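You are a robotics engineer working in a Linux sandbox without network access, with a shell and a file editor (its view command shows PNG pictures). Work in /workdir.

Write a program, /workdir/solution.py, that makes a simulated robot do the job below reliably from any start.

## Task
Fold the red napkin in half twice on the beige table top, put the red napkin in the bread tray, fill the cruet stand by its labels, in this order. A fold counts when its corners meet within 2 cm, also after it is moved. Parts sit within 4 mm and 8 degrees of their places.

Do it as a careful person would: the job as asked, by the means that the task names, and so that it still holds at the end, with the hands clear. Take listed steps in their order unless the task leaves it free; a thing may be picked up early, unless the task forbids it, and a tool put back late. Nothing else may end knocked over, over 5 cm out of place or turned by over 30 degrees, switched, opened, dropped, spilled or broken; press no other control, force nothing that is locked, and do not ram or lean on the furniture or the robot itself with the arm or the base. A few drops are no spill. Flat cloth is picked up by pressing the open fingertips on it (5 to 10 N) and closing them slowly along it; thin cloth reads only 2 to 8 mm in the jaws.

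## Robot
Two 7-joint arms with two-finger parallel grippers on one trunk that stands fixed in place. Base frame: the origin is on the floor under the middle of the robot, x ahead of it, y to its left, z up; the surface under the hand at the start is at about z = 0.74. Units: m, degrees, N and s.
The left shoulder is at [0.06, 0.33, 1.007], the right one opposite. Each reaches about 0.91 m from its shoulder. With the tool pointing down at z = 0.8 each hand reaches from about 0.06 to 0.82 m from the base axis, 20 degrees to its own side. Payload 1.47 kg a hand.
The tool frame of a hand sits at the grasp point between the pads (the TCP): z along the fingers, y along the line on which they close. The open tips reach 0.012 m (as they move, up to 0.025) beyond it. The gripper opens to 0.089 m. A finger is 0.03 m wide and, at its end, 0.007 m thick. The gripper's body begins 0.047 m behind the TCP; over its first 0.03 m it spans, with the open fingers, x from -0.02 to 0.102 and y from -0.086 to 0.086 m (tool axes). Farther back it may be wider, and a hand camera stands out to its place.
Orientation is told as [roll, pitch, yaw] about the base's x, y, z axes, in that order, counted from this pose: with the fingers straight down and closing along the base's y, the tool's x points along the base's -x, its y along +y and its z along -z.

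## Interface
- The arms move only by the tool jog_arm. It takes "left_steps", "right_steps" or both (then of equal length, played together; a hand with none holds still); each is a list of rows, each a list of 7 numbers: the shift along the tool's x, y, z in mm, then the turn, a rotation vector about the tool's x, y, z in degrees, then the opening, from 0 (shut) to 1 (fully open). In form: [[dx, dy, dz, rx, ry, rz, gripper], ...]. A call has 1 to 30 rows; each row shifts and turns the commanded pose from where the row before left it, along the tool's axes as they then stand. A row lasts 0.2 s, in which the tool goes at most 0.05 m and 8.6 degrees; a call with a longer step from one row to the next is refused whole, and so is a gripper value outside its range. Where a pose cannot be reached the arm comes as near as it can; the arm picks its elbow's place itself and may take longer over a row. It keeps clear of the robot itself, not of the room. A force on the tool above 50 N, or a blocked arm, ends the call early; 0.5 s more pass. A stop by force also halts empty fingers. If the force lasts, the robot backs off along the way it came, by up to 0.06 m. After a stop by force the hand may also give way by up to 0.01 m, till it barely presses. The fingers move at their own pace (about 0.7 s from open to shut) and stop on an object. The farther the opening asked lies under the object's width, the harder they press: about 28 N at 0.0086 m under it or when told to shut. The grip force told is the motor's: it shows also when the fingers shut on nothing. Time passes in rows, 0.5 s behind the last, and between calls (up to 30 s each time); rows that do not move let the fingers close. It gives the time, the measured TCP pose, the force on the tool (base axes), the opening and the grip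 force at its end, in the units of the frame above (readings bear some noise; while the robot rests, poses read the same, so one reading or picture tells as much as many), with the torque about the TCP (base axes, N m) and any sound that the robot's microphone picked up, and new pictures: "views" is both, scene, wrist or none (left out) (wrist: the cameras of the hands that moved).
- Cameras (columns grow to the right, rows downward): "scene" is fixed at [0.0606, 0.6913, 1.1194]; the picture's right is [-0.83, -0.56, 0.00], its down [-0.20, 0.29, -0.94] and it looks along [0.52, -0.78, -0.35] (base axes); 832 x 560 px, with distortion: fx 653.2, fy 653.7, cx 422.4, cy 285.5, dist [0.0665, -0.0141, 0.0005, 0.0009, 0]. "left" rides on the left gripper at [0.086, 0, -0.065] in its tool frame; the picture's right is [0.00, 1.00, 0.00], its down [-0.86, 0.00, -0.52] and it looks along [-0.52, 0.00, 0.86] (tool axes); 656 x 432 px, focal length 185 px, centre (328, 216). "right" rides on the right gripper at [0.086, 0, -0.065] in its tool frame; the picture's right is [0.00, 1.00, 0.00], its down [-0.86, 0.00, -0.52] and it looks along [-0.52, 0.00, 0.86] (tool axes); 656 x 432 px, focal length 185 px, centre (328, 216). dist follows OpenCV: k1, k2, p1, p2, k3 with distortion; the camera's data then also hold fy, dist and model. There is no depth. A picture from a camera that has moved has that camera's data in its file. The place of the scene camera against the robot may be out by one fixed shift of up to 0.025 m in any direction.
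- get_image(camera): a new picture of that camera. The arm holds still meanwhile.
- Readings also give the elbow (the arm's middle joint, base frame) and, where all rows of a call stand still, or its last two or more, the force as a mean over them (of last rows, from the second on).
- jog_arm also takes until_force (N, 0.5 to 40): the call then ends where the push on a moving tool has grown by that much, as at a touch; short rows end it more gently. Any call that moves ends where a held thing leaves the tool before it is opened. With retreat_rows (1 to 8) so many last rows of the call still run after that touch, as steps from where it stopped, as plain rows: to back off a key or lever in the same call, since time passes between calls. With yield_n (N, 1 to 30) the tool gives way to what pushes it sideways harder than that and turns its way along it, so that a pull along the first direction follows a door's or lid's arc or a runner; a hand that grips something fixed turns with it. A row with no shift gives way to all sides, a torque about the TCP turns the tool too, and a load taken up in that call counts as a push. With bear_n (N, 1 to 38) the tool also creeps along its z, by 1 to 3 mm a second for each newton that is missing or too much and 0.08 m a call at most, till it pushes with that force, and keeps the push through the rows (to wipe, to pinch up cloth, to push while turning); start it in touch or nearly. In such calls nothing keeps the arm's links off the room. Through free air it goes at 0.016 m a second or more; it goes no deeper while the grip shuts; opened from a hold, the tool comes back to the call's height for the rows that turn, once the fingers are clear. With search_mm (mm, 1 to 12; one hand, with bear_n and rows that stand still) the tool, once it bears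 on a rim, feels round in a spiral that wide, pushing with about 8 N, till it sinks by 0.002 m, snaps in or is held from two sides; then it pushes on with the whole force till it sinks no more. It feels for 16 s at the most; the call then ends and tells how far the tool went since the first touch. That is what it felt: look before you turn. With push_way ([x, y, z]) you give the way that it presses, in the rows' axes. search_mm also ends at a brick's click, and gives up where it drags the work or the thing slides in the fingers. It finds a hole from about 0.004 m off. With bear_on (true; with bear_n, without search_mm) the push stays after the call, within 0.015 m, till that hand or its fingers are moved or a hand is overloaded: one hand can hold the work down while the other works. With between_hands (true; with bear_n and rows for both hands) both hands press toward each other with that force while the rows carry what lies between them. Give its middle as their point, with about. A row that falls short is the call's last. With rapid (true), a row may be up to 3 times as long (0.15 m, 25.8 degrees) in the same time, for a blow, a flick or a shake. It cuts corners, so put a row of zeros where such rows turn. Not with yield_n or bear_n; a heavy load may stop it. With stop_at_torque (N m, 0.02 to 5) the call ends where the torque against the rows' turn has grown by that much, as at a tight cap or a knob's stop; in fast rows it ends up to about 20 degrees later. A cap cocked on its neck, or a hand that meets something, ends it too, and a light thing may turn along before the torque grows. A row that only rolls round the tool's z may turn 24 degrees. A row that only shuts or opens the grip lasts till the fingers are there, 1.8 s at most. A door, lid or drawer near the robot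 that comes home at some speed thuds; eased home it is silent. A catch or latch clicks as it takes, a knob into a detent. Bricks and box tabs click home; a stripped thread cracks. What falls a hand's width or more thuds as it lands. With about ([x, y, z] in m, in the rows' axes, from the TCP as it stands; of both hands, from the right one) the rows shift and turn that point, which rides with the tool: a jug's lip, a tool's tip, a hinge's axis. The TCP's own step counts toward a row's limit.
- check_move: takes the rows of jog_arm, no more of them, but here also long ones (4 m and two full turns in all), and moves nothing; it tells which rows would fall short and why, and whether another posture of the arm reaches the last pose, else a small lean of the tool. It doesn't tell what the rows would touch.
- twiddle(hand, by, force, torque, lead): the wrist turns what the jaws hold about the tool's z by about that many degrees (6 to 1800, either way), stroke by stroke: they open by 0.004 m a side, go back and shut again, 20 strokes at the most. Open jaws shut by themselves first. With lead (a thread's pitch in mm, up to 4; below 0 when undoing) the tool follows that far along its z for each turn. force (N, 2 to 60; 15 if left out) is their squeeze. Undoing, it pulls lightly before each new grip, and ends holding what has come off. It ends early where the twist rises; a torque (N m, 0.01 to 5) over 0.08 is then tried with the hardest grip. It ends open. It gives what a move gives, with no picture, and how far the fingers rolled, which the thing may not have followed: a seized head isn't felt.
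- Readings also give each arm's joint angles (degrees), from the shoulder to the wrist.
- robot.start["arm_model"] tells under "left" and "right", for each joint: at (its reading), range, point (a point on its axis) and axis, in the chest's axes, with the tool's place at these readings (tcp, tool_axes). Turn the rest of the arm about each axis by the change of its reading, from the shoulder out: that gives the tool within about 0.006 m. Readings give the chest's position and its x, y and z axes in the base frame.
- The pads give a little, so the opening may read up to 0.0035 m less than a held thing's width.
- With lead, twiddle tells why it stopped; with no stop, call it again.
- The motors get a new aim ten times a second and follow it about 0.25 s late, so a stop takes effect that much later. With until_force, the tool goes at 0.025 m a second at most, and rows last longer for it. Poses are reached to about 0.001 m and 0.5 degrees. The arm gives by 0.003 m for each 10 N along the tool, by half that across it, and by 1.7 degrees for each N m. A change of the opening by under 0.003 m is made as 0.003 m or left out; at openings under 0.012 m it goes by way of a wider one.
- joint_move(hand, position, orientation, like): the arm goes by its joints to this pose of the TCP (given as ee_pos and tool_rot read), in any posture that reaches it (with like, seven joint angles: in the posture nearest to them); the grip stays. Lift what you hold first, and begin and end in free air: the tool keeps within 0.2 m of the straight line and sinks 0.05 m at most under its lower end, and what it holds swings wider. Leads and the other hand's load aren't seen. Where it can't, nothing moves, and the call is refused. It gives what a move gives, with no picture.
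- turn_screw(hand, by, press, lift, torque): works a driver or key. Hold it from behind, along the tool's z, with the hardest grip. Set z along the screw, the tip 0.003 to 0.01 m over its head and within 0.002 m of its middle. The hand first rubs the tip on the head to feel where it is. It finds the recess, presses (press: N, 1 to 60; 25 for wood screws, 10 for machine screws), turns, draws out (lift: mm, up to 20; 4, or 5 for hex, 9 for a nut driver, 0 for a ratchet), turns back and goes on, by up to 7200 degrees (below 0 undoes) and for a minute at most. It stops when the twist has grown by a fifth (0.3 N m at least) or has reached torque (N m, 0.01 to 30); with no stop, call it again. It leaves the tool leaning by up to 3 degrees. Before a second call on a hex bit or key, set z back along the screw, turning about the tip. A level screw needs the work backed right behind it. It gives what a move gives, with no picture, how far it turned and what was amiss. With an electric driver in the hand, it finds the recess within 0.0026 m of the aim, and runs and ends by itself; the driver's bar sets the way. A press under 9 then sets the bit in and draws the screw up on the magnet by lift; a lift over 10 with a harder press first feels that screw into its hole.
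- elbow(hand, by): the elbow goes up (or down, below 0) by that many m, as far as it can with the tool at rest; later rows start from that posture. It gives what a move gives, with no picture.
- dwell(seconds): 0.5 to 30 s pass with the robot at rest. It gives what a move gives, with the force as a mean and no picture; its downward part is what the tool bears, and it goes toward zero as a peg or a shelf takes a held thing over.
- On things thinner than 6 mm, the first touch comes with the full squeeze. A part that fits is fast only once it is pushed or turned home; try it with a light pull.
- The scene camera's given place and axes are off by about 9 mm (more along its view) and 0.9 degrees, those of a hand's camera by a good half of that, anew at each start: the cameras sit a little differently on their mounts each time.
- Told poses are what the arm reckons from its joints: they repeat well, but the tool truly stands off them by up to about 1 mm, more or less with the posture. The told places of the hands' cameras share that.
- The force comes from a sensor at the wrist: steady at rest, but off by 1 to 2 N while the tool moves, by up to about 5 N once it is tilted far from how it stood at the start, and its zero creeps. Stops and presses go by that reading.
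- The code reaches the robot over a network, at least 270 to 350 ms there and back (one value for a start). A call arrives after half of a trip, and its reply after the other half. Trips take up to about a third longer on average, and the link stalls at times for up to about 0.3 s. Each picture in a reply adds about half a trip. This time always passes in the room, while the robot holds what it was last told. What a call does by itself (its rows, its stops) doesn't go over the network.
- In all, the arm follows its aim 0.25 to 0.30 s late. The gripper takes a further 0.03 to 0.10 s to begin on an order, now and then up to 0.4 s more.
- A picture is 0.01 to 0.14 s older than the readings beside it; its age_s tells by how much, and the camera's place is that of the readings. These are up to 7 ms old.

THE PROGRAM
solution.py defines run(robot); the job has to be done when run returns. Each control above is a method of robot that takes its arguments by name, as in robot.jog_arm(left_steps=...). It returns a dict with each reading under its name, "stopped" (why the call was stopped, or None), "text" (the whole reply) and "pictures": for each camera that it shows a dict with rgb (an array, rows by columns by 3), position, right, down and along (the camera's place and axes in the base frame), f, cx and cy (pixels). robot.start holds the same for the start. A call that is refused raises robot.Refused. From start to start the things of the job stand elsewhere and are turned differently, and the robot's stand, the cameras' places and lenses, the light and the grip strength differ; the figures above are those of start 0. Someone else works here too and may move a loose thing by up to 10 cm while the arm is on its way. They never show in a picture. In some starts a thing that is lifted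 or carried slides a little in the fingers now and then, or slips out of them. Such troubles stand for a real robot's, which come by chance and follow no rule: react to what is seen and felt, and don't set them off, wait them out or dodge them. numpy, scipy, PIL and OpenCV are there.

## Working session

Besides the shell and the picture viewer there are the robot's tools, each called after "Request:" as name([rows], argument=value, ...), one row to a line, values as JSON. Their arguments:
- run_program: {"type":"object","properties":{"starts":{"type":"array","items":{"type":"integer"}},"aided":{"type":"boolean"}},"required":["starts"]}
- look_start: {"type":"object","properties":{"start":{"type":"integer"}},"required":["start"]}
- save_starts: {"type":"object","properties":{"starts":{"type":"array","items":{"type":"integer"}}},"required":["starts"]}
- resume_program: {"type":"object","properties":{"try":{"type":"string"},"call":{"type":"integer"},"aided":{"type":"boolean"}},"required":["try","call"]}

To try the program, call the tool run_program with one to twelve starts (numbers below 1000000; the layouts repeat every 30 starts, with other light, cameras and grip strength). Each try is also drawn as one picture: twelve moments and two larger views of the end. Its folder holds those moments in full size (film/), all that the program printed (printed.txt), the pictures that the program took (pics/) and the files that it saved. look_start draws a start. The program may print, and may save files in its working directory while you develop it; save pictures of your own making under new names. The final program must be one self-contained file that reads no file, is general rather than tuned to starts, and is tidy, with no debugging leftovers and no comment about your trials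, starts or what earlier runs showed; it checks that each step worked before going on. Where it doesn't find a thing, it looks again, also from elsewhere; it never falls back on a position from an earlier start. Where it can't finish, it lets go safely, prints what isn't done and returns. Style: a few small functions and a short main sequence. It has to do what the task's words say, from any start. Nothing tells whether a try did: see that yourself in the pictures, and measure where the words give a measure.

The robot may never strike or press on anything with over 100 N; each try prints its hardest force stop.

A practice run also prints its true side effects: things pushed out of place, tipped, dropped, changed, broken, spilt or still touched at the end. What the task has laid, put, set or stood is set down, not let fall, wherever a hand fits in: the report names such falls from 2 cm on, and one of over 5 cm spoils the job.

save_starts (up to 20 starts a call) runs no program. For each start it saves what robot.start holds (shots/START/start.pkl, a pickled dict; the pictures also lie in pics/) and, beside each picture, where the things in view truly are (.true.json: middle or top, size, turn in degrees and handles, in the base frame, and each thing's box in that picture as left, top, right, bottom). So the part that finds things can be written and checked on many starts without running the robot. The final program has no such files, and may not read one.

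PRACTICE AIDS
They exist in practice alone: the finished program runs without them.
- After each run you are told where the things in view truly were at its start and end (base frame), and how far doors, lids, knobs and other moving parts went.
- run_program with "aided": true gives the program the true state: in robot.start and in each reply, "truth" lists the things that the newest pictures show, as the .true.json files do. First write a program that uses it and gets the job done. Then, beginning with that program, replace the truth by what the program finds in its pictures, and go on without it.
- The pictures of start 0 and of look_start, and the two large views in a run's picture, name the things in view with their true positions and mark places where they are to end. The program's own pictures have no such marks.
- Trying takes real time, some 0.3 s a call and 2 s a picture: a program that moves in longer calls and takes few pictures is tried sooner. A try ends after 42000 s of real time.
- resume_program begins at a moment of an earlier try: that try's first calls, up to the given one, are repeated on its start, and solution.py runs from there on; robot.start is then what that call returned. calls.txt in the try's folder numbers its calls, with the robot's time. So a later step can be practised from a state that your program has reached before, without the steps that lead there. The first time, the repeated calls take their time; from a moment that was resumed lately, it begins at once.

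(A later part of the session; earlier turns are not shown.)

Request:
run_program(starts=[1034,1035,1036,1037,1038,1039,1040,1041,1042,1043,1044,1045])

```text
start 1034: the program ran to its end; ended at 2409 s after 936 calls; force stops 0; side effects: none; picture: runs/045_start1034/film.png
truly, at the start (base frame, m): red napkin middle [0.393, 0.077, 0.758], its own corners [[0.304, 0.144, 0.751], [0.37, 0.093, 0.741], [0.492, 0.019, 0.741], [0.353, 0.138, 0.785]], 24% lying open; beige table top top [0.56, 0.0, 0.74], turned -90.0 degrees; set basket top [0.377, -0.209, 0.744], turned -96.0 degrees; salt cellar middle [0.659, -0.314, 0.771], turned 84.0 degrees; pepper pot middle [0.497, -0.04, 0.771], turned 136.0 degrees; oil cruet middle [0.579, -0.142, 0.787], turned 70.0 degrees; vinegar cruet middle [0.653, -0.18, 0.787], turned 63.0 degrees; herb shaker middle [0.575, 0.253, 0.771], turned -165.0 degrees; bread tray middle [0.377, -0.209, 0.757], turned -96.0 degrees; cruet stand middle [0.612, 0.03, 0.752], turned -90.0 degrees
truly, at the end (base frame, m): red napkin middle [0.4, 0.146, 0.743], its own corners [[0.544, 0.33, 0.745], [0.529, 0.028, 0.748], [0.265, -0.036, 0.741], [0.229, 0.279, 0.755]], 88% lying open; beige table top top [0.56, 0.0, 0.74], turned -90.0 degrees; set basket top [0.377, -0.209, 0.744], turned -96.0 degrees; salt cellar middle [0.659, -0.314, 0.771], turned 84.0 degrees; pepper pot middle [0.562, -0.22, 0.771], turned 129.0 degrees; oil cruet middle [0.579, -0.142, 0.787], turned 70.0 degrees; vinegar cruet middle [0.653, -0.18, 0.787], turned 63.0 degrees; herb shaker middle [0.623, 0.259, 0.771], turned -163.0 degrees; cruet stand middle [0.616, 0.029, 0.752], turned -91.0 degrees; cruet set leaflet middle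 [0.803, 0.001, 0.873], turned -86.0 degrees; bread tray middle [0.377, -0.209, 0.757], turned -96.0 degrees; dough mixer speed dial middle [0.538, 0.557, 0.68], turned to 0.0 degrees (shut 0.0, open 120.0)
truly, parts that move: dough mixer speed dial turns from 0 (shut) to 120 (open) degrees: 0 at the start, 0 to 0 on the way, 0 at the end; dough mixer guard turns from 0 (shut) to 80 (open) degrees: 0 at the start, 0 to 0 on the way, 0 at the end; dough mixer hook turns from 0 (shut) to 180 (open) degrees: 0 at the start, 0 to 0 on the way, 0 at the end
Folded once: the corners lie 0.4 cm apart.
Folded once: the corners lie 0.6 cm apart.
Folded once: the corners lie 0.5 cm apart.
Folded once: the corners lie 4.7 cm apart.
Folded once: the corners lie 2.0 cm apart.
Folded once: the corners lie 3.3 cm apart.
Folded once: the corners lie 5.2 cm apart.
Folded once: the corners lie 1.0 cm apart.
Folded once: the corners lie 0.9 cm apart.
Not done: fold the napkin and put it in the tray; fill the cruet stand (the napkin could not be laid flat and folded in time).

start 1035: the program ran to its end; ended at 2666 s after 1036 calls; force stops 0; side effects: none; picture: runs/045_start1035/film.png
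truly, at the start (base frame, m): red napkin middle [0.494, 0.176, 0.758], its own corners [[0.4, 0.266, 0.759], [0.472, 0.192, 0.741], [0.584, 0.123, 0.741], [0.462, 0.236, 0.772]], 22% lying open; beige table top top [0.66, 0.05, 0.74], turned -90.0 degrees; set basket top [0.427, -0.15, 0.744], turned -93.0 degrees; salt cellar middle [0.653, -0.237, 0.771], turned -123.0 degrees; pepper pot middle [0.619, -0.002, 0.771], turned 119.0 degrees; oil cruet middle [0.724, -0.211, 0.787], turned -72.0 degrees; vinegar cruet middle [0.668, -0.09, 0.787], turned 39.0 degrees; herb shaker middle [0.733, 0.26, 0.771], turned 95.0 degrees; drinks fridge door middle [0.43, -0.637, 0.956], turned to 0.0 degrees (shut 0.0, open 112.0); drink can middle [0.619, -0.639, 0.852], turned -90.0 degrees; drink can middle [0.62, -0.548, 0.852], turned -92.0 degrees; drink can middle [0.618, -0.46, 0.852], turned -91.0 degrees; cruet stand middle [0.712, 0.08, 0.752], turned -90.0 degrees; drink can middle [0.699, -0.55, 0.852], turned -92.0 degrees; drink can middle [0.7, -0.641, 0.852], turned -92.0 degrees; bread tray middle [0.427, -0.15, 0.757], turned -93.0 degrees
truly, at the end (base frame, m): red napkin middle [0.477, 0.209, 0.744], its own corners [[0.61, 0.369, 0.741], [0.329, 0.36, 0.741], [0.328, 0.106, 0.763], [0.64, 0.09, 0.766]], 80% lying open; beige table top top [0.66, 0.05, 0.74], turned -90.0 degrees; set basket top [0.427, -0.15, 0.744], turned -93.0 degrees; salt cellar middle [0.653, -0.237, 0.771], turned -123.0 degrees; pepper pot middle [0.619, -0.147, 0.771], turned 124.0 degrees; oil cruet middle [0.724, -0.211, 0.787], turned -72.0 degrees; vinegar cruet middle [0.668, -0.09, 0.787], turned 39.0 degrees; herb shaker middle [0.733, 0.26, 0.771], turned 95.0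 degrees; bread tray middle [0.427, -0.15, 0.757], turned -93.0 degrees
truly, parts that move: drinks fridge door turns from 0 (shut) to 112 (open) degrees: 0 at the start, 0 to 0 on the way, 0 at the end; dough mixer speed dial turns from 0 (shut) to 120 (open) degrees: 0 at the start, 0 to 0 on the way, 0 at the end; dough mixer guard turns from 0 (shut) to 80 (open) degrees: 0 at the start, 0 to 0 on the way, 0 at the end; dough mixer hook turns from 0 (shut) to 180 (open) degrees: 0 at the start, 0 to 0 on the way, 0 at the end
Folded once: the corners lie 1.3 cm apart.
Folded once: the corners lie 3.6 cm apart.
Folded once: the corners lie 0.8 cm apart.
Folded once: the corners lie 2.0 cm apart.
Folded once: the corners lie 1.5 cm apart.
Folded twice: the corners lie 1.3 cm apart.
In the tray: the corners lie 2.5 cm apart.
Folded once: the corners lie 0.8 cm apart.
Folded once: the corners lie 1.0 cm apart.
Folded once: the corners lie 0.7 cm apart.
Folded once: the corners lie 2.8 cm apart.
Not done: fold the napkin and put it in the tray; fill the cruet stand (the napkin could not be laid flat and folded in time).

start 1036: the program ran to its end; ended at 2671 s after 1083 calls; force stops 0; side effects: none; picture: runs/045_start1036/film.png
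truly, at the start (base frame, m): red napkin middle [0.469, 0.056, 0.758], its own corners [[0.364, 0.133, 0.741], [0.444, 0.067, 0.741], [0.575, 0.016, 0.741], [0.44, 0.131, 0.765]], 24% lying open; beige table top top [0.56, 0.0, 0.74], turned -90.0 degrees; set basket top [0.327, -0.177, 0.744], turned -89.0 degrees; salt cellar middle [0.525, -0.231, 0.771], turned -2.0 degrees; pepper pot middle [0.522, -0.153, 0.771], turned -72.0 degrees; oil cruet middle [0.611, -0.273, 0.787], turned -8.0 degrees; vinegar cruet middle [0.616, -0.204, 0.787], turned 92.0 degrees; herb shaker middle [0.488, 0.3, 0.771], turned 16.0 degrees; drinks fridge door middle [0.33, -0.687, 0.956], turned to 0.0 degrees (shut 0.0, open 112.0); drink can middle [0.518, -0.51, 0.852], turned -91.0 degrees; drink can middle [0.52, -0.598, 0.852], turned -92.0 degrees; drink can middle [0.519, -0.689, 0.852], turned -90.0 degrees; cruet stand middle [0.612, 0.03, 0.752], turned -90.0 degrees; drink can middle [0.598, -0.509, 0.852], turned -90.0 degrees; drink can middle [0.599, -0.6, 0.852], turned -92.0 degrees; drink can middle [0.6, -0.691, 0.852], turned -92.0 degrees
truly, at the end (base frame, m): red napkin middle [0.333, -0.159, 0.75], its own corners [[0.417, -0.078, 0.748], [0.394, -0.09, 0.754], [0.391, -0.074, 0.745], [0.416, -0.09, 0.744]], 25% lying open; beige table top top [0.56, 0.0, 0.74], turned -90.0 degrees; set basket top [0.327, -0.177, 0.744], turned -89.0 degrees; salt cellar middle [0.622, 0.13, 0.776], turned -3.0 degrees; pepper pot middle [0.621, 0.082, 0.776], turned -79.0 degrees; oil cruet middle [0.619, 0.031, 0.792], turned 171.0 degrees; vinegar cruet middle [0.62, -0.02, 0.792], turned 94.0 degrees; herb shaker middle [0.621, -0.07, 0.776], turned 17.0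 degrees; cruet stand middle [0.612, 0.03, 0.752], turned -90.0 degrees; bread tray middle [0.327, -0.177, 0.757], turned -89.0 degrees; cruet set leaflet middle [0.794, -0.104, 0.873], turned -92.0 degrees
truly, parts that move: drinks fridge door turns from 0 (shut) to 112 (open) degrees: 0 at the start, 0 to 0 on the way, 0 at the end; dough mixer speed dial turns from 0 (shut) to 120 (open) degrees: 0 at the start, 0 to 0 on the way, 0 at the end; dough mixer guard turns from 0 (shut) to 80 (open) degrees: 0 at the start, 0 to 0 on the way, 0 at the end
Folded once: the corners lie 0.8 cm apart.
Folded once: the corners lie 1.1 cm apart.
Folded twice: the corners lie 4.7 cm apart.
Folded once: the corners lie 1.1 cm apart.
Folded twice: the corners lie 1.5 cm apart.
In the tray: the corners lie 2.5 cm apart.
Folded once: the corners lie 1.5 cm apart.
Folded twice: the corners lie 2.3 cm apart.
Folded once: the corners lie 1.2 cm apart.
Folded once: the corners lie 1.4 cm apart.
Folded twice: the corners lie 2.0 cm apart.
Folded once: the corners lie 0.4 cm apart.
Folded twice: the corners lie 3.8 cm apart.
Folded once: the corners lie 2.0 cm apart.
Folded twice: the corners lie 3.9 cm apart.
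In the tray: the corners lie 1.1 cm apart.
Not done well: the napkin's corners seem to lie 3.9 cm apart.

start 1037: the program ran to its end; ended at 2349 s after 902 calls; force stops 0; side effects: none; picture: runs/045_start1037/film.png
truly, at the start (base frame, m): red napkin middle [0.545, 0.187, 0.76], its own corners [[0.465, 0.278, 0.76], [0.532, 0.192, 0.741], [0.619, 0.13, 0.741], [0.526, 0.249, 0.773]], 19% lying open; beige table top top [0.71, 0.05, 0.74], turned -90.0 degrees; set basket top [0.486, -0.132, 0.744], turned -92.0 degrees; salt cellar middle [0.678, 0.048, 0.771], turned -162.0 degrees; pepper pot middle [0.684, -0.012, 0.771], turned 153.0 degrees; oil cruet middle [0.662, -0.261, 0.787], turned -123.0 degrees; vinegar cruet middle [0.712, -0.108, 0.787], turned 172.0 degrees; herb shaker middle [0.699, 0.256, 0.771], turned -66.0 degrees; bread tray middle [0.486, -0.132, 0.757], turned -92.0 degrees; drinks fridge door middle [0.48, -0.637, 0.956], turned to 0.0 degrees (shut 0.0, open 112.0)
truly, at the end (base frame, m): red napkin middle [0.437, 0.203, 0.755], its own corners [[0.437, 0.131, 0.743], [0.412, 0.378, 0.756], [0.464, 0.123, 0.755], [0.403, 0.06, 0.759]], 16% lying open; beige table top top [0.71, 0.05, 0.74], turned -90.0 degrees; set basket top [0.486, -0.132, 0.744], turned -92.0 degrees; salt cellar middle [0.674, -0.168, 0.771], turned -162.0 degrees; pepper pot middle [0.672, -0.047, 0.771], turned 149.0 degrees; oil cruet middle [0.662, -0.261, 0.787], turned -123.0 degrees; vinegar cruet middle [0.712, -0.108, 0.787], turned 172.0 degrees; herb shaker middle [0.773, 0.271, 0.771], turned -64.0 degrees; bread tray middle [0.486, -0.132, 0.757], turned -92.0 degrees; cruet stand middle [0.762, 0.08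, 0.752], turned -90.0 degrees
truly, parts that move: drinks fridge door turns from 0 (shut) to 112 (open) degrees: 0 at the start, 0 to 0 on the way, 0 at the end; dough mixer speed dial turns from 0 (shut) to 120 (open) degrees: 0 at the start, 0 to 0 on the way, 0 at the end; dough mixer guard turns from 0 (shut) to 80 (open) degrees: 0 at the start, 0 to 0 on the way, 0 at the end
Folded once: the corners lie 1.1 cm apart.
Folded twice: the corners lie 1.9 cm apart.
Folded once: the corners lie 1.2 cm apart.
Folded twice: the corners lie 1.9 cm apart.
Folded once: the corners lie 0.5 cm apart.
Folded twice: the corners lie 9.5 cm apart.
Folded once: the corners lie 0.4 cm apart.
Folded once: the corners lie 0.9 cm apart.
Folded twice: the corners lie 2.2 cm apart.
Not done: fold the napkin and put it in the tray; fill the cruet stand (the napkin could not be laid flat and folded in time).

start 1038: the program ran to its end; ended at 2567 s after 1027 calls; force stops 0; side effects: none; picture: runs/045_start1038/film.png
truly, at the start (base frame, m): red napkin middle [0.413, 0.097, 0.76], its own corners [[0.339, 0.199, 0.748], [0.389, 0.103, 0.742], [0.506, 0.021, 0.741], [0.404, 0.146, 0.757]], 21% lying open; beige table top top [0.61, -0.05, 0.74], turned -90.0 degrees; set basket top [0.411, -0.236, 0.744], turned -71.0 degrees; salt cellar middle [0.662, -0.291, 0.771], turned 133.0 degrees; pepper pot middle [0.625, 0.159, 0.771], turned 139.0 degrees; oil cruet middle [0.63, -0.371, 0.787], turned -171.0 degrees; vinegar cruet middle [0.663, -0.197, 0.787], turned 26.0 degrees; herb shaker middle [0.514, 0.213, 0.771], turned 177.0 degrees; drinks fridge door middle [0.38, -0.737, 0.956], turned to 0.0 degrees (shut 0.0, open 112.0); drink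 can middle [0.568, -0.56, 0.852], turned -91.0 degrees; cruet stand middle [0.662, -0.02, 0.752], turned -90.0 degrees; drink can middle [0.57, -0.648, 0.852], turned -92.0 degrees; drink can middle [0.569, -0.739, 0.852], turned -90.0 degrees; drink can middle [0.648, -0.559, 0.852], turned -90.0 degrees; drink can middle [0.649, -0.65, 0.852], turned -92.0 degrees; bread tray middle [0.411, -0.236, 0.757], turned -71.0 degrees
truly, at the end (base frame, m): red napkin middle [0.448, 0.17, 0.744], its own corners [[0.296, 0.223, 0.743], [0.301, 0.207, 0.742], [0.565, 0.289, 0.748], [0.561, 0.285, 0.746]], 44% lying open; beige table top top [0.61, -0.05, 0.74], turned -90.0 degrees; set basket top [0.411, -0.236, 0.744], turned -71.0 degrees; salt cellar middle [0.662, -0.291, 0.771], turned 133.0 degrees; pepper pot middle [0.653, 0.189, 0.756], turned 45.0 degrees; oil cruet middle [0.63, -0.371, 0.787], turned -171.0 degrees; vinegar cruet middle [0.663, -0.197, 0.787], turned 26.0 degrees; herb shaker middle [0.679, 0.25, 0.771], turned -176.0 degrees; cruet stand middle [0.662, -0.023, 0.752], turned -90.0 degrees; bread tray middle [0.411, -0.236, 0.757], turned -71.0 degrees
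truly, parts that move: drinks fridge door turns from 0 (shut) to 112 (open) degrees: 0 at the start, 0 to 0 on the way, 0 at the end; dough mixer speed dial turns from 0 (shut) to 120 (open) degrees: 0 at the start, 0 to 0 on the way, 0 at the end; dough mixer guard turns from 0 (shut) to 80 (open) degrees: 0 at the start, 0 to 0 on the way, 0 at the end; dough mixer hook turns from 0 (shut) to 180 (open) degrees: 0 at the start, 0 to 0 on the way, 0 at the end
Folded once: the corners lie 1.3 cm apart.
Folded once: the corners lie 3.6 cm apart.
Folded once: the corners lie 0.8 cm apart.
Folded twice: the corners lie 4.3 cm apart.
Folded once: the corners lie 3.1 cm apart.
Folded once: the corners lie 0.8 cm apart.
Folded once: the corners lie 0.4 cm apart.
Folded once: the corners lie 0.6 cm apart.
Folded once: the corners lie 1.2 cm apart.
Folded once: the corners lie 1.0 cm apart.
Folded once: the corners lie 4.8 cm apart.
Folded once: the corners lie 1.8 cm apart.
Folded once: the corners lie 5.2 cm apart.
Folded once: the corners lie 5.6 cm apart.
Not done: fold the napkin and put it in the tray; fill the cruet stand (the napkin could not be laid flat and folded in time).

start 1039: the program ran to its end; ended at 2745 s after 1116 calls; force stops 0; side effects: none; picture: runs/045_start1039/film.png
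truly, at the start (base frame, m): red napkin middle [0.511, 0.116, 0.758], its own corners [[0.42, 0.214, 0.748], [0.493, 0.136, 0.741], [0.626, 0.076, 0.741], [0.464, 0.164, 0.783]], 23% lying open; beige table top top [0.61, -0.05, 0.74], turned -90.0 degrees; set basket top [0.39, -0.221, 0.744], turned -79.0 degrees; salt cellar middle [0.583, -0.351, 0.771], turned 50.0 degrees; pepper pot middle [0.57, -0.226, 0.771], turned 49.0 degrees; oil cruet middle [0.64, -0.311, 0.787], turned 97.0 degrees; vinegar cruet middle [0.652, -0.246, 0.787], turned 121.0 degrees; herb shaker middle [0.739, 0.066, 0.771], turned 113.0 degrees; bread tray middle [0.39, -0.221, 0.757], turned -79.0 degrees; cruet stand middle [0.662, -0.02, 0.752], turned -90.0 degrees
truly, at the end (base frame, m): red napkin middle [0.383, -0.214, 0.754], its own corners [[0.312, -0.149, 0.767], [0.297, -0.174, 0.751], [0.303, -0.145, 0.75], [0.334, -0.149, 0.75]], 22% lying open; beige table top top [0.61, -0.05, 0.74], turned -90.0 degrees; set basket top [0.381, -0.224, 0.744], turned -76.0 degrees; salt cellar middle [0.673, 0.085, 0.776], turned 42.0 degrees; pepper pot middle [0.674, 0.035, 0.776], turned 114.0 degrees; oil cruet middle [0.673, -0.015, 0.792], turned -88.0 degrees; vinegar cruet middle [0.673, -0.067, 0.792], turned 121.0 degrees; herb shaker middle [0.671, -0.114, 0.776], turned 116.0 degrees; cruet stand middle [0.664, -0.016, 0.752], turned -90.0 degrees; bread tray middle [0.381, -0.224, 0.757], turned -76.0 degrees; cruet set leaflet middle [0.871, -0.057, 0.873], turned -90.0 degrees
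truly, parts that move: dough mixer speed dial turns from 0 (shut) to 120 (open) degrees: 0 at the start, 0 to 0 on the way, 0 at the end; dough mixer guard turns from 0 (shut) to 80 (open) degrees: 0 at the start, 0 to 0 on the way, 0 at the end; drinks fridge door turns from 0 (shut) to 112 (open) degrees: 0 at the start, 0 to 0 on the way, 0 at the end
Folded once: the corners lie 1.2 cm apart.
Folded once: the corners lie 1.4 cm apart.
Folded twice: the corners lie 3.8 cm apart.
Folded once: the corners lie 2.7 cm apart.
Folded once: the corners lie 1.3 cm apart.
Folded twice: the corners lie 4.6 cm apart.
Folded once: the corners lie 1.8 cm apart.
Folded once: the corners lie 2.6 cm apart.
Folded once: the corners lie 5.2 cm apart.
Folded twice: the corners lie 5.9 cm apart.
In the tray: the corners lie 5.5 cm apart.
Not done well: the napkin's corners seem to lie 5.9 cm apart.

start 1040: the program ran to its end; ended at 2702 s after 993 calls; force stops 0; side effects: none; picture: runs/045_start1040/film.png
truly, at the start (base frame, m): red napkin middle [0.382, 0.122, 0.76], its own corners [[0.28, 0.202, 0.746], [0.355, 0.133, 0.742], [0.439, 0.124, 0.749], [0.336, 0.166, 0.778]], 22% lying open; beige table top top [0.56, 0.0, 0.74], turned -90.0 degrees; set basket top [0.336, -0.172, 0.744], turned -97.0 degrees; salt cellar middle [0.628, -0.177, 0.771], turned 67.0 degrees; pepper pot middle [0.514, -0.22, 0.771], turned 123.0 degrees; oil cruet middle [0.6, -0.289, 0.787], turned -129.0 degrees; vinegar cruet middle [0.521, -0.023, 0.787], turned 168.0 degrees; herb shaker middle [0.663, 0.29, 0.771], turned -171.0 degrees; bread tray middle [0.336, -0.172, 0.757], turned -97.0 degrees; cruet stand middle [0.612, 0.03, 0.752], turned -90.0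 degrees
truly, at the end (base frame, m): red napkin middle [0.388, 0.156, 0.743], its own corners [[0.535, 0.001, 0.741], [0.543, 0.326, 0.741], [0.232, 0.263, 0.741], [0.233, -0.011, 0.748]], 91% lying open; beige table top top [0.56, 0.0, 0.74], turned -90.0 degrees; set basket top [0.336, -0.172, 0.744], turned -97.0 degrees; salt cellar middle [0.628, -0.177, 0.771], turned 67.0 degrees; pepper pot middle [0.514, -0.22, 0.771], turned 123.0 degrees; oil cruet middle [0.6, -0.289, 0.787], turned -129.0 degrees; vinegar cruet middle [0.522, -0.303, 0.787], turned -178.0 degrees; herb shaker middle [0.663, 0.29, 0.771], turned -171.0 degrees; cruet stand middle [0.612, 0.03, 0.752], turned -90.0 degrees; cruet set leaflet middle [0.819, 0.0, 0.873], turned -90.0 degrees; bread tray middle [0.336, -0.172, 0.757], turned -97.0 degrees; dough mixer speed dial middle [0.538, 0.556, 0.68], turned to 0.0 degrees (shut 0.0, open 120.0)
truly, parts that move: dough mixer speed dial turns from 0 (shut) to 120 (open) degrees: 0 at the start, 0 to 0 on the way, 0 at the end; drinks fridge door turns from 0 (shut) to 112 (open) degrees: 0 at the start, 0 to 0 on the way, 0 at the end; dough mixer guard turns from 0 (shut) to 80 (open) degrees: 0 at the start, 0 to 0 on the way, 0 at the end; dough mixer hook turns from 0 (shut) to 180 (open) degrees: 0 at the start, 0 to 0 on the way, 0 at the end
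Folded once: the corners lie 0.5 cm apart.
Folded once: the corners lie 0.8 cm apart.
Folded once: the corners lie 0.3 cm apart.
Folded once: the corners lie 1.9 cm apart.
Folded once: the corners lie 1.0 cm apart.
Folded once: the corners lie 1.0 cm apart.
Folded twice: the corners lie 1.6 cm apart.
In the tray: the corners lie 1.2 cm apart.
Not done: fold the napkin and put it in the tray; fill the cruet stand (the napkin could not be laid flat and folded in time).

start 1041: the program ran to its end; ended at 2859 s after 1179 calls; force stops 0; side effects: none; picture: runs/045_start1041/film.png
truly, at the start (base frame, m): red napkin middle [0.516, 0.185, 0.759], its own corners [[0.434, 0.283, 0.741], [0.489, 0.196, 0.741], [0.603, 0.142, 0.741], [0.475, 0.231, 0.786]], 23% lying open; beige table top top [0.66, 0.0, 0.74], turned -90.0 degrees; set basket top [0.434, -0.164, 0.744], turned -85.0 degrees; salt cellar middle [0.797, -0.276, 0.771], turned 67.0 degrees; pepper pot middle [0.739, -0.213, 0.771], turned 110.0 degrees; oil cruet middle [0.647, -0.229, 0.787], turned -160.0 degrees; vinegar cruet middle [0.648, -0.155, 0.787], turned -85.0 degrees; herb shaker middle [0.605, -0.002, 0.771], turned 86.0 degrees; bread tray middle [0.434, -0.164, 0.757], turned -85.0 degrees; cruet stand middle [0.712, 0.03, 0.752], turned -90.0 degrees
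truly, at the end (base frame, m): red napkin middle [0.432, -0.138, 0.749], its own corners [[0.521, -0.068, 0.745], [0.473, -0.048, 0.78], [0.487, -0.046, 0.77], [0.483, -0.067, 0.75]], 28% lying open; beige table top top [0.66, 0.0, 0.74], turned -90.0 degrees; set basket top [0.434, -0.164, 0.744], turned -85.0 degrees; salt cellar middle [0.724, 0.132, 0.776], turned 63.0 degrees; pepper pot middle [0.722, 0.082, 0.776], turned 117.0 degrees; oil cruet middle [0.724, 0.033, 0.792], turned -97.0 degrees; vinegar cruet middle [0.722, -0.017, 0.792], turned -17.0 degrees; herb shaker middle [0.724, -0.068, 0.776], turned 78.0 degrees; cruet stand middle [0.715, 0.031, 0.752], turned -90.0 degrees; bread tray middle [0.434, -0.164, 0.757], turned -85.0 degrees; cruet set leaflet middle [0.923, 0.04, 0.873], turned -91.0 degrees
truly, parts that move: dough mixer speed dial turns from 0 (shut) to 120 (open) degrees: 0 at the start, 0 to 0 on the way, 0 at the end; dough mixer guard turns from 0 (shut) to 80 (open) degrees: 0 at the start, 0 to 0 on the way, 0 at the end
Folded once: the corners lie 0.5 cm apart.
Folded once: the corners lie 0.6 cm apart.
Folded once: the corners lie 0.9 cm apart.
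Folded once: the corners lie 0.5 cm apart.
Folded twice: the corners lie 3.0 cm apart.
Folded once: the corners lie 0.3 cm apart.
Folded once: the corners lie 0.5 cm apart.
Folded once: the corners lie 1.1 cm apart.
Folded once: the corners lie 1.0 cm apart.
Folded twice: the corners lie 3.7 cm apart.
Folded once: the corners lie 0.9 cm apart.
Folded once: the corners lie 5.3 cm apart.
Folded twice: the corners lie 0.7 cm apart.
In the tray: the corners lie 4.5 cm apart.
Not done well: the napkin's corners seem to lie 4.5 cm apart.

start 1042: the program ran to its end; ended at 2527 s after 1022 calls; force stops 0; side effects: none; picture: runs/045_start1042/film.png
truly, at the start (base frame, m): red napkin middle [0.588, 0.274, 0.758], its own corners [[0.492, 0.372, 0.741], [0.566, 0.281, 0.741], [0.71, 0.228, 0.741], [0.573, 0.349, 0.769]], 23% lying open; beige table top top [0.71, 0.1, 0.74], turned -90.0 degrees; set basket top [0.466, -0.026, 0.744], turned -90.0 degrees; salt cellar middle [0.715, -0.153, 0.771], turned 103.0 degrees; pepper pot middle [0.644, 0.084, 0.771], turned 11.0 degrees; oil cruet middle [0.641, -0.101, 0.787], turned -133.0 degrees; vinegar cruet middle [0.67, -0.024, 0.787], turned 44.0 degrees; herb shaker middle [0.684, 0.36, 0.771], turned 111.0 degrees; drinks fridge door middle [0.48, -0.587, 0.956], turned to 0.0 degrees (shut 0.0, open 112.0); drink can middle [0.669, -0.589, 0.852], turned -90.0 degrees; drink can middle [0.67, -0.498, 0.852], turned -92.0 degrees; drink can middle [0.668, -0.41, 0.852], turned -91.0 degrees; drink can middle [0.75, -0.591, 0.852], turned -92.0 degrees; drink can middle [0.749, -0.499, 0.852], turned -92.0 degrees; bread tray middle [0.466, -0.026, 0.757], turned -90.0 degrees
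truly, at the end (base frame, m): red napkin middle [0.585, 0.303, 0.751], its own corners [[0.457, 0.336, 0.75], [0.697, 0.305, 0.776], [0.649, 0.241, 0.745], [0.572, 0.324, 0.741]], 24% lying open; beige table top top [0.71, 0.1, 0.74], turned -90.0 degrees; set basket top [0.462, -0.028, 0.744], turned -89.0 degrees; salt cellar middle [0.715, -0.153, 0.771], turned 103.0 degrees; pepper pot middle [0.752, -0.051, 0.771], turned -3.0 degrees; oil cruet middle [0.641, -0.101, 0.787], turned -133.0 degrees; vinegar cruet middle [0.67, -0.024, 0.787], turned 44.0 degrees; herb shaker middle [0.773, 0.369, 0.771], turned 111.0 degrees; bread tray middle [0.462, -0.028, 0.757], turned -89.0 degrees; cruet stand middle [0.762, 0.13, 0.752], turned -90.0 degrees
truly, parts that move: drinks fridge door turns from 0 (shut) to 112 (open) degrees: 0 at the start, 0 to 0 on the way, 0 at the end; dough mixer speed dial turns from 0 (shut) to 120 (open) degrees: 0 at the start, 0 to 0 on the way, 0 at the end; dough mixer guard turns from 0 (shut) to 80 (open) degrees: 0 at the start, 0 to 0 on the way, 0 at the end; dough mixer hook turns from 0 (shut) to 180 (open) degrees: 0 at the start, 0 to 0 on the way, 0 at the end
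Folded once: the corners lie 1.5 cm apart.
Folded once: the corners lie 0.9 cm apart.
Folded once: the corners lie 1.9 cm apart.
Folded once: the corners lie 1.1 cm apart.
Folded twice: the corners lie 2.6 cm apart.
Folded once: the corners lie 2.6 cm apart.
Folded once: the corners lie 1.9 cm apart.
Folded once: the corners lie 1.4 cm apart.
Folded once: the corners lie 1.2 cm apart.
Folded twice: the corners lie 1.7 cm apart.
In the tray: the corners lie 2.1 cm apart.
Folded once: the corners lie 1.7 cm apart.
Folded twice: the corners lie 2.7 cm apart.
In the tray: the corners lie 0.3 cm apart.
Not done: fold the napkin and put it in the tray; fill the cruet stand (the napkin could not be laid flat and folded in time).

start 1043: the program ran to its end; ended at 2631 s after 1048 calls; force stops 0; side effects: none; picture: runs/045_start1043/film.png
truly, at the start (base frame, m): red napkin middle [0.487, 0.107, 0.759], its own corners [[0.403, 0.202, 0.749], [0.47, 0.114, 0.741], [0.575, 0.026, 0.741], [0.432, 0.12, 0.773]], 20% lying open; beige table top top [0.61, 0.0, 0.74], turned -90.0 degrees; set basket top [0.385, -0.184, 0.744], turned -90.0 degrees; salt cellar middle [0.611, -0.196, 0.771], turned -23.0 degrees; pepper pot middle [0.607, -0.281, 0.771], turned -108.0 degrees; oil cruet middle [0.692, -0.156, 0.787], turned 88.0 degrees; vinegar cruet middle [0.549, -0.012, 0.787], turned 83.0 degrees; herb shaker middle [0.689, 0.223, 0.771], turned -105.0 degrees; bread tray middle [0.385, -0.184, 0.757], turned -90.0 degrees
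truly, at the end (base frame, m): red napkin middle [0.387, -0.18, 0.75], its own corners [[0.304, -0.096, 0.752], [0.338, -0.115, 0.75], [0.316, -0.101, 0.746], [0.308, -0.102, 0.751]], 24% lying open; beige table top top [0.61, 0.0, 0.74], turned -90.0 degrees; set basket top [0.385, -0.184, 0.744], turned -90.0 degrees; salt cellar middle [0.671, 0.128, 0.776], turned -27.0 degrees; pepper pot middle [0.672, 0.08, 0.776], turned -159.0 degrees; oil cruet middle [0.672, 0.03, 0.792], turned 88.0 degrees; vinegar cruet middle [0.672, -0.021, 0.792], turned 61.0 degrees; herb shaker middle [0.671, -0.071, 0.776], turned -99.0 degrees; cruet stand middle [0.662, 0.03, 0.752], turned -90.0 degrees; bread tray middle [0.385, -0.184, 0.757], turned -90.0 degrees; cruet set leaflet middle [0.859, 0.033, 0.873], turned -93.0 degrees
truly, parts that move: dough mixer speed dial turns from 0 (shut) to 120 (open) degrees: 0 at the start, 0 to 0 on the way, 0 at the end; dough mixer guard turns from 0 (shut) to 80 (open) degrees: 0 at the start, 0 to 0 on the way, 0 at the end; dough mixer hook turns from 0 (shut) to 180 (open) degrees: 0 at the start, 0 to 0 on the way, 0 at the end
Folded once: the corners lie 1.0 cm apart.
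Folded once: the corners lie 2.7 cm apart.
Folded once: the corners lie 3.1 cm apart.
Folded once: the corners lie 3.5 cm apart.
Folded once: the corners lie 1.4 cm apart.
Folded once: the corners lie 1.4 cm apart.
Folded twice: the corners lie 5.9 cm apart.
Folded once: the corners lie 3.5 cm apart.
Folded once: the corners lie 1.9 cm apart.
Folded twice: the corners lie 2.5 cm apart.
In the tray: the corners lie 2.6 cm apart.
Not done well: the napkin's corners seem to lie 2.6 cm apart.

start 1044: the program ran to its end; ended at 2820 s after 1158 calls; force stops 0; side effects: none; picture: runs/045_start1044/film.png
truly, at the start (base frame, m): red napkin middle [0.553, 0.084, 0.76], its own corners [[0.467, 0.176, 0.746], [0.53, 0.098, 0.741], [0.651, 0.014, 0.741], [0.54, 0.163, 0.75]], 21% lying open; beige table top top [0.71, -0.05, 0.74], turned -90.0 degrees; set basket top [0.478, -0.256, 0.744], turned -92.0 degrees; salt cellar middle [0.672, -0.12, 0.771], turned -113.0 degrees; pepper pot middle [0.672, -0.031, 0.771], turned -156.0 degrees; oil cruet middle [0.684, -0.339, 0.787], turned -132.0 degrees; vinegar cruet middle [0.671, -0.246, 0.787], turned -100.0 degrees; herb shaker middle [0.732, 0.172, 0.771], turned 10.0 degrees; bread tray middle [0.478, -0.256, 0.757], turned -92.0 degrees; cruet stand middle [0.762, -0.02, 0.752], turned -90.0 degrees
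truly, at the end (base frame, m): red napkin middle [0.526, 0.137, 0.748], its own corners [[0.668, 0.232, 0.746], [0.479, 0.16, 0.743], [0.409, 0.168, 0.754], [0.405, 0.164, 0.757]], 28% lying open; beige table top top [0.71, -0.05, 0.74], turned -90.0 degrees; set basket top [0.478, -0.256, 0.744], turned -92.0 degrees; salt cellar middle [0.673, -0.147, 0.771], turned -114.0 degrees; pepper pot middle [0.732, -0.208, 0.771], turned -158.0 degrees; oil cruet middle [0.684, -0.339, 0.787], turned -132.0 degrees; vinegar cruet middle [0.671, -0.246, 0.787], turned -100.0 degrees; herb shaker middle [0.774, 0.173, 0.771], turned 12.0 degrees; cruet stand middle [0.762, -0.02, 0.752], turned -90.0 degrees; bread tray middle [0.478, -0.256, 0.757], turned -92.0 degrees
truly, parts that move: dough mixer speed dial turns from 0 (shut) to 120 (open) degrees: 0 at the start, 0 to 0 on the way, 0 at the end; dough mixer guard turns from 0 (shut) to 80 (open) degrees: 0 at the start, 0 to 0 on the way, 0 at the end
Folded once: the corners lie 1.4 cm apart.
Folded twice: the corners lie 4.5 cm apart.
Folded once: the corners lie 0.3 cm apart.
Folded once: the corners lie 0.7 cm apart.
Folded once: the corners lie 5.3 cm apart.
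Folded once: the corners lie 3.7 cm apart.
Folded once: the corners lie 1.8 cm apart.
Folded once: the corners lie 0.8 cm apart.
Folded once: the corners lie 1.8 cm apart.
Folded once: the corners lie 0.7 cm apart.
Folded twice: the corners lie 2.5 cm apart.
Folded once: the corners lie 2.1 cm apart.
Folded once: the corners lie 0.4 cm apart.
Folded once: the corners lie 0.8 cm apart.
Folded once: the corners lie 0.7 cm apart.
Folded once: the corners lie 1.2 cm apart.
Folded twice: the corners lie 1.7 cm apart.
In the tray: the corners lie 0.2 cm apart.
Not done: fold the napkin and put it in the tray; fill the cruet stand (the napkin could not be laid flat and folded in time).

start 1045: the program ran to its end; ended at 2708 s after 1117 calls; force stops 0; side effects: none; picture: runs/045_start1045/film.png
truly, at the start (base frame, m): red napkin middle [0.428, 0.098, 0.758], its own corners [[0.347, 0.203, 0.744], [0.393, 0.099, 0.741], [0.498, 0.08, 0.741], [0.436, 0.111, 0.759]], 22% lying open; beige table top top [0.61, -0.05, 0.74], turned -90.0 degrees; set basket top [0.383, -0.233, 0.744], turned -93.0 degrees; salt cellar middle [0.633, -0.181, 0.771], turned -101.0 degrees; pepper pot middle [0.576, 0.03, 0.771], turned 157.0 degrees; oil cruet middle [0.697, -0.251, 0.787], turned -13.0 degrees; vinegar cruet middle [0.547, -0.098, 0.787], turned 140.0 degrees; herb shaker middle [0.73, -0.097, 0.771], turned -24.0 degrees; bread tray middle [0.383, -0.233, 0.757], turned -93.0 degrees; cruet stand middle [0.662, -0.02, 0.752], turned -90.0 degrees; cruet set leaflet middle [0.872, 0.001, 0.873], turned -89.0 degrees
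truly, at the end (base frame, m): red napkin middle [0.386, -0.206, 0.749], its own corners [[0.308, -0.129, 0.745], [0.31, -0.157, 0.75], [0.32, -0.145, 0.777], [0.335, -0.15, 0.748]], 24% lying open; beige table top top [0.61, -0.05, 0.74], turned -90.0 degrees; set basket top [0.383, -0.233, 0.744], turned -93.0 degrees; salt cellar middle [0.67, 0.081, 0.776], turned -98.0 degrees; pepper pot middle [0.671, 0.031, 0.776], turned 152.0 degrees; oil cruet middle [0.669, -0.02, 0.792], turned -11.0 degrees; vinegar cruet middle [0.67, -0.07, 0.792], turned 124.0 degrees; herb shaker middle [0.671, -0.119, 0.776], turned -28.0 degrees; cruet stand middle [0.662, -0.02, 0.752], turned -90.0 degrees; bread tray middle [0.383, -0.233, 0.757], turned -93.0 degrees; cruet set leaflet middle [0.872, 0.001, 0.873], turned -89.0 degrees
truly, parts that move: dough mixer speed dial turns from 0 (shut) to 120 (open) degrees: 0 at the start, 0 to 0 on the way, 0 at the end; dough mixer guard turns from 0 (shut) to 80 (open) degrees: 0 at the start, 0 to 0 on the way, 0 at the end
Folded once: the corners lie 1.2 cm apart.
Folded once: the corners lie 0.7 cm apart.
Folded once: the corners lie 1.0 cm apart.
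Folded twice: the corners lie 11.5 cm apart.
Folded once: the corners lie 0.8 cm apart.
Folded once: the corners lie 0.5 cm apart.
Folded once: the corners lie 5.1 cm apart.
Folded once: the corners lie 1.9 cm apart.
Folded once: the corners lie 1.4 cm apart.
Folded twice: the corners lie 7.5 cm apart.
Folded once: the corners lie 0.7 cm apart.
Folded once: the corners lie 1.7 cm apart.
Folded once: the corners lie 1.8 cm apart.
Folded once: the corners lie 5.1 cm apart.
Folded once: the corners lie 4.7 cm apart.
Folded once: the corners lie 5.5 cm apart.
Folded twice: the corners lie 6.5 cm apart.
In the tray: the corners lie 3.2 cm apart.
Not done well: the napkin's corners seem to lie 6.5 cm apart.
```

```bash
cd /workdir; ls runs/045_start1040 | head; ls runs/045_start1040/pics | wc -l; ls runs/045_start1040/pics | head -4; sed -n '1,3p;100,104p' runs/045_start1040/calls.txt | cut -c1-260; ls runs/045_start1040/pics/*.json | tail -1 | xargs cat | head -c 700
```

```text
calls.txt
film
film.png
pics
printed.txt
solution.py
464
000_left.json
000_left.png
000_right.json
000_right.png
1 5.8 s joint_move
2 6.2 s get_image
3 7.0 s get_image
100 244.2 s jog_arm
101 249.3 s jog_arm
102 251.0 s jog_arm
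103 252.1 s jog_arm
104 252.5 s get_image
{"position": [0.3845, -0.018, 1.0964], "right": [-1.0, -0.0059, -0.0011], "down": [-0.0056, 0.8568, 0.5157], "along": [-0.0021, 0.5157, -0.8568], "f": 184.6, "cx": 328.0, "cy": 216.0, "age_s": 0.021}
```

```bash
cd /workdir; ls; wc -l solution.py src/*.py
```

```text
final_a.py
final_b.py
mk.sh
mkfinal.py
pics
runs
shots
solution.py
src
src_030
src_031
src_032
src_033
src_034
src_035
src_036
src_037
src_038
src_039
src_040
src_040b
src_041
src_044
start0
w
  1829 solution.py
   190 src/a_base.py
   223 src/b_rig.py
   213 src/c_find.py
   159 src/d_napkin.py
    79 src/dev.py
   370 src/e_cruets.py
   647 src/f_cloth.py
    81 src/g_main.py
  3791 total
```

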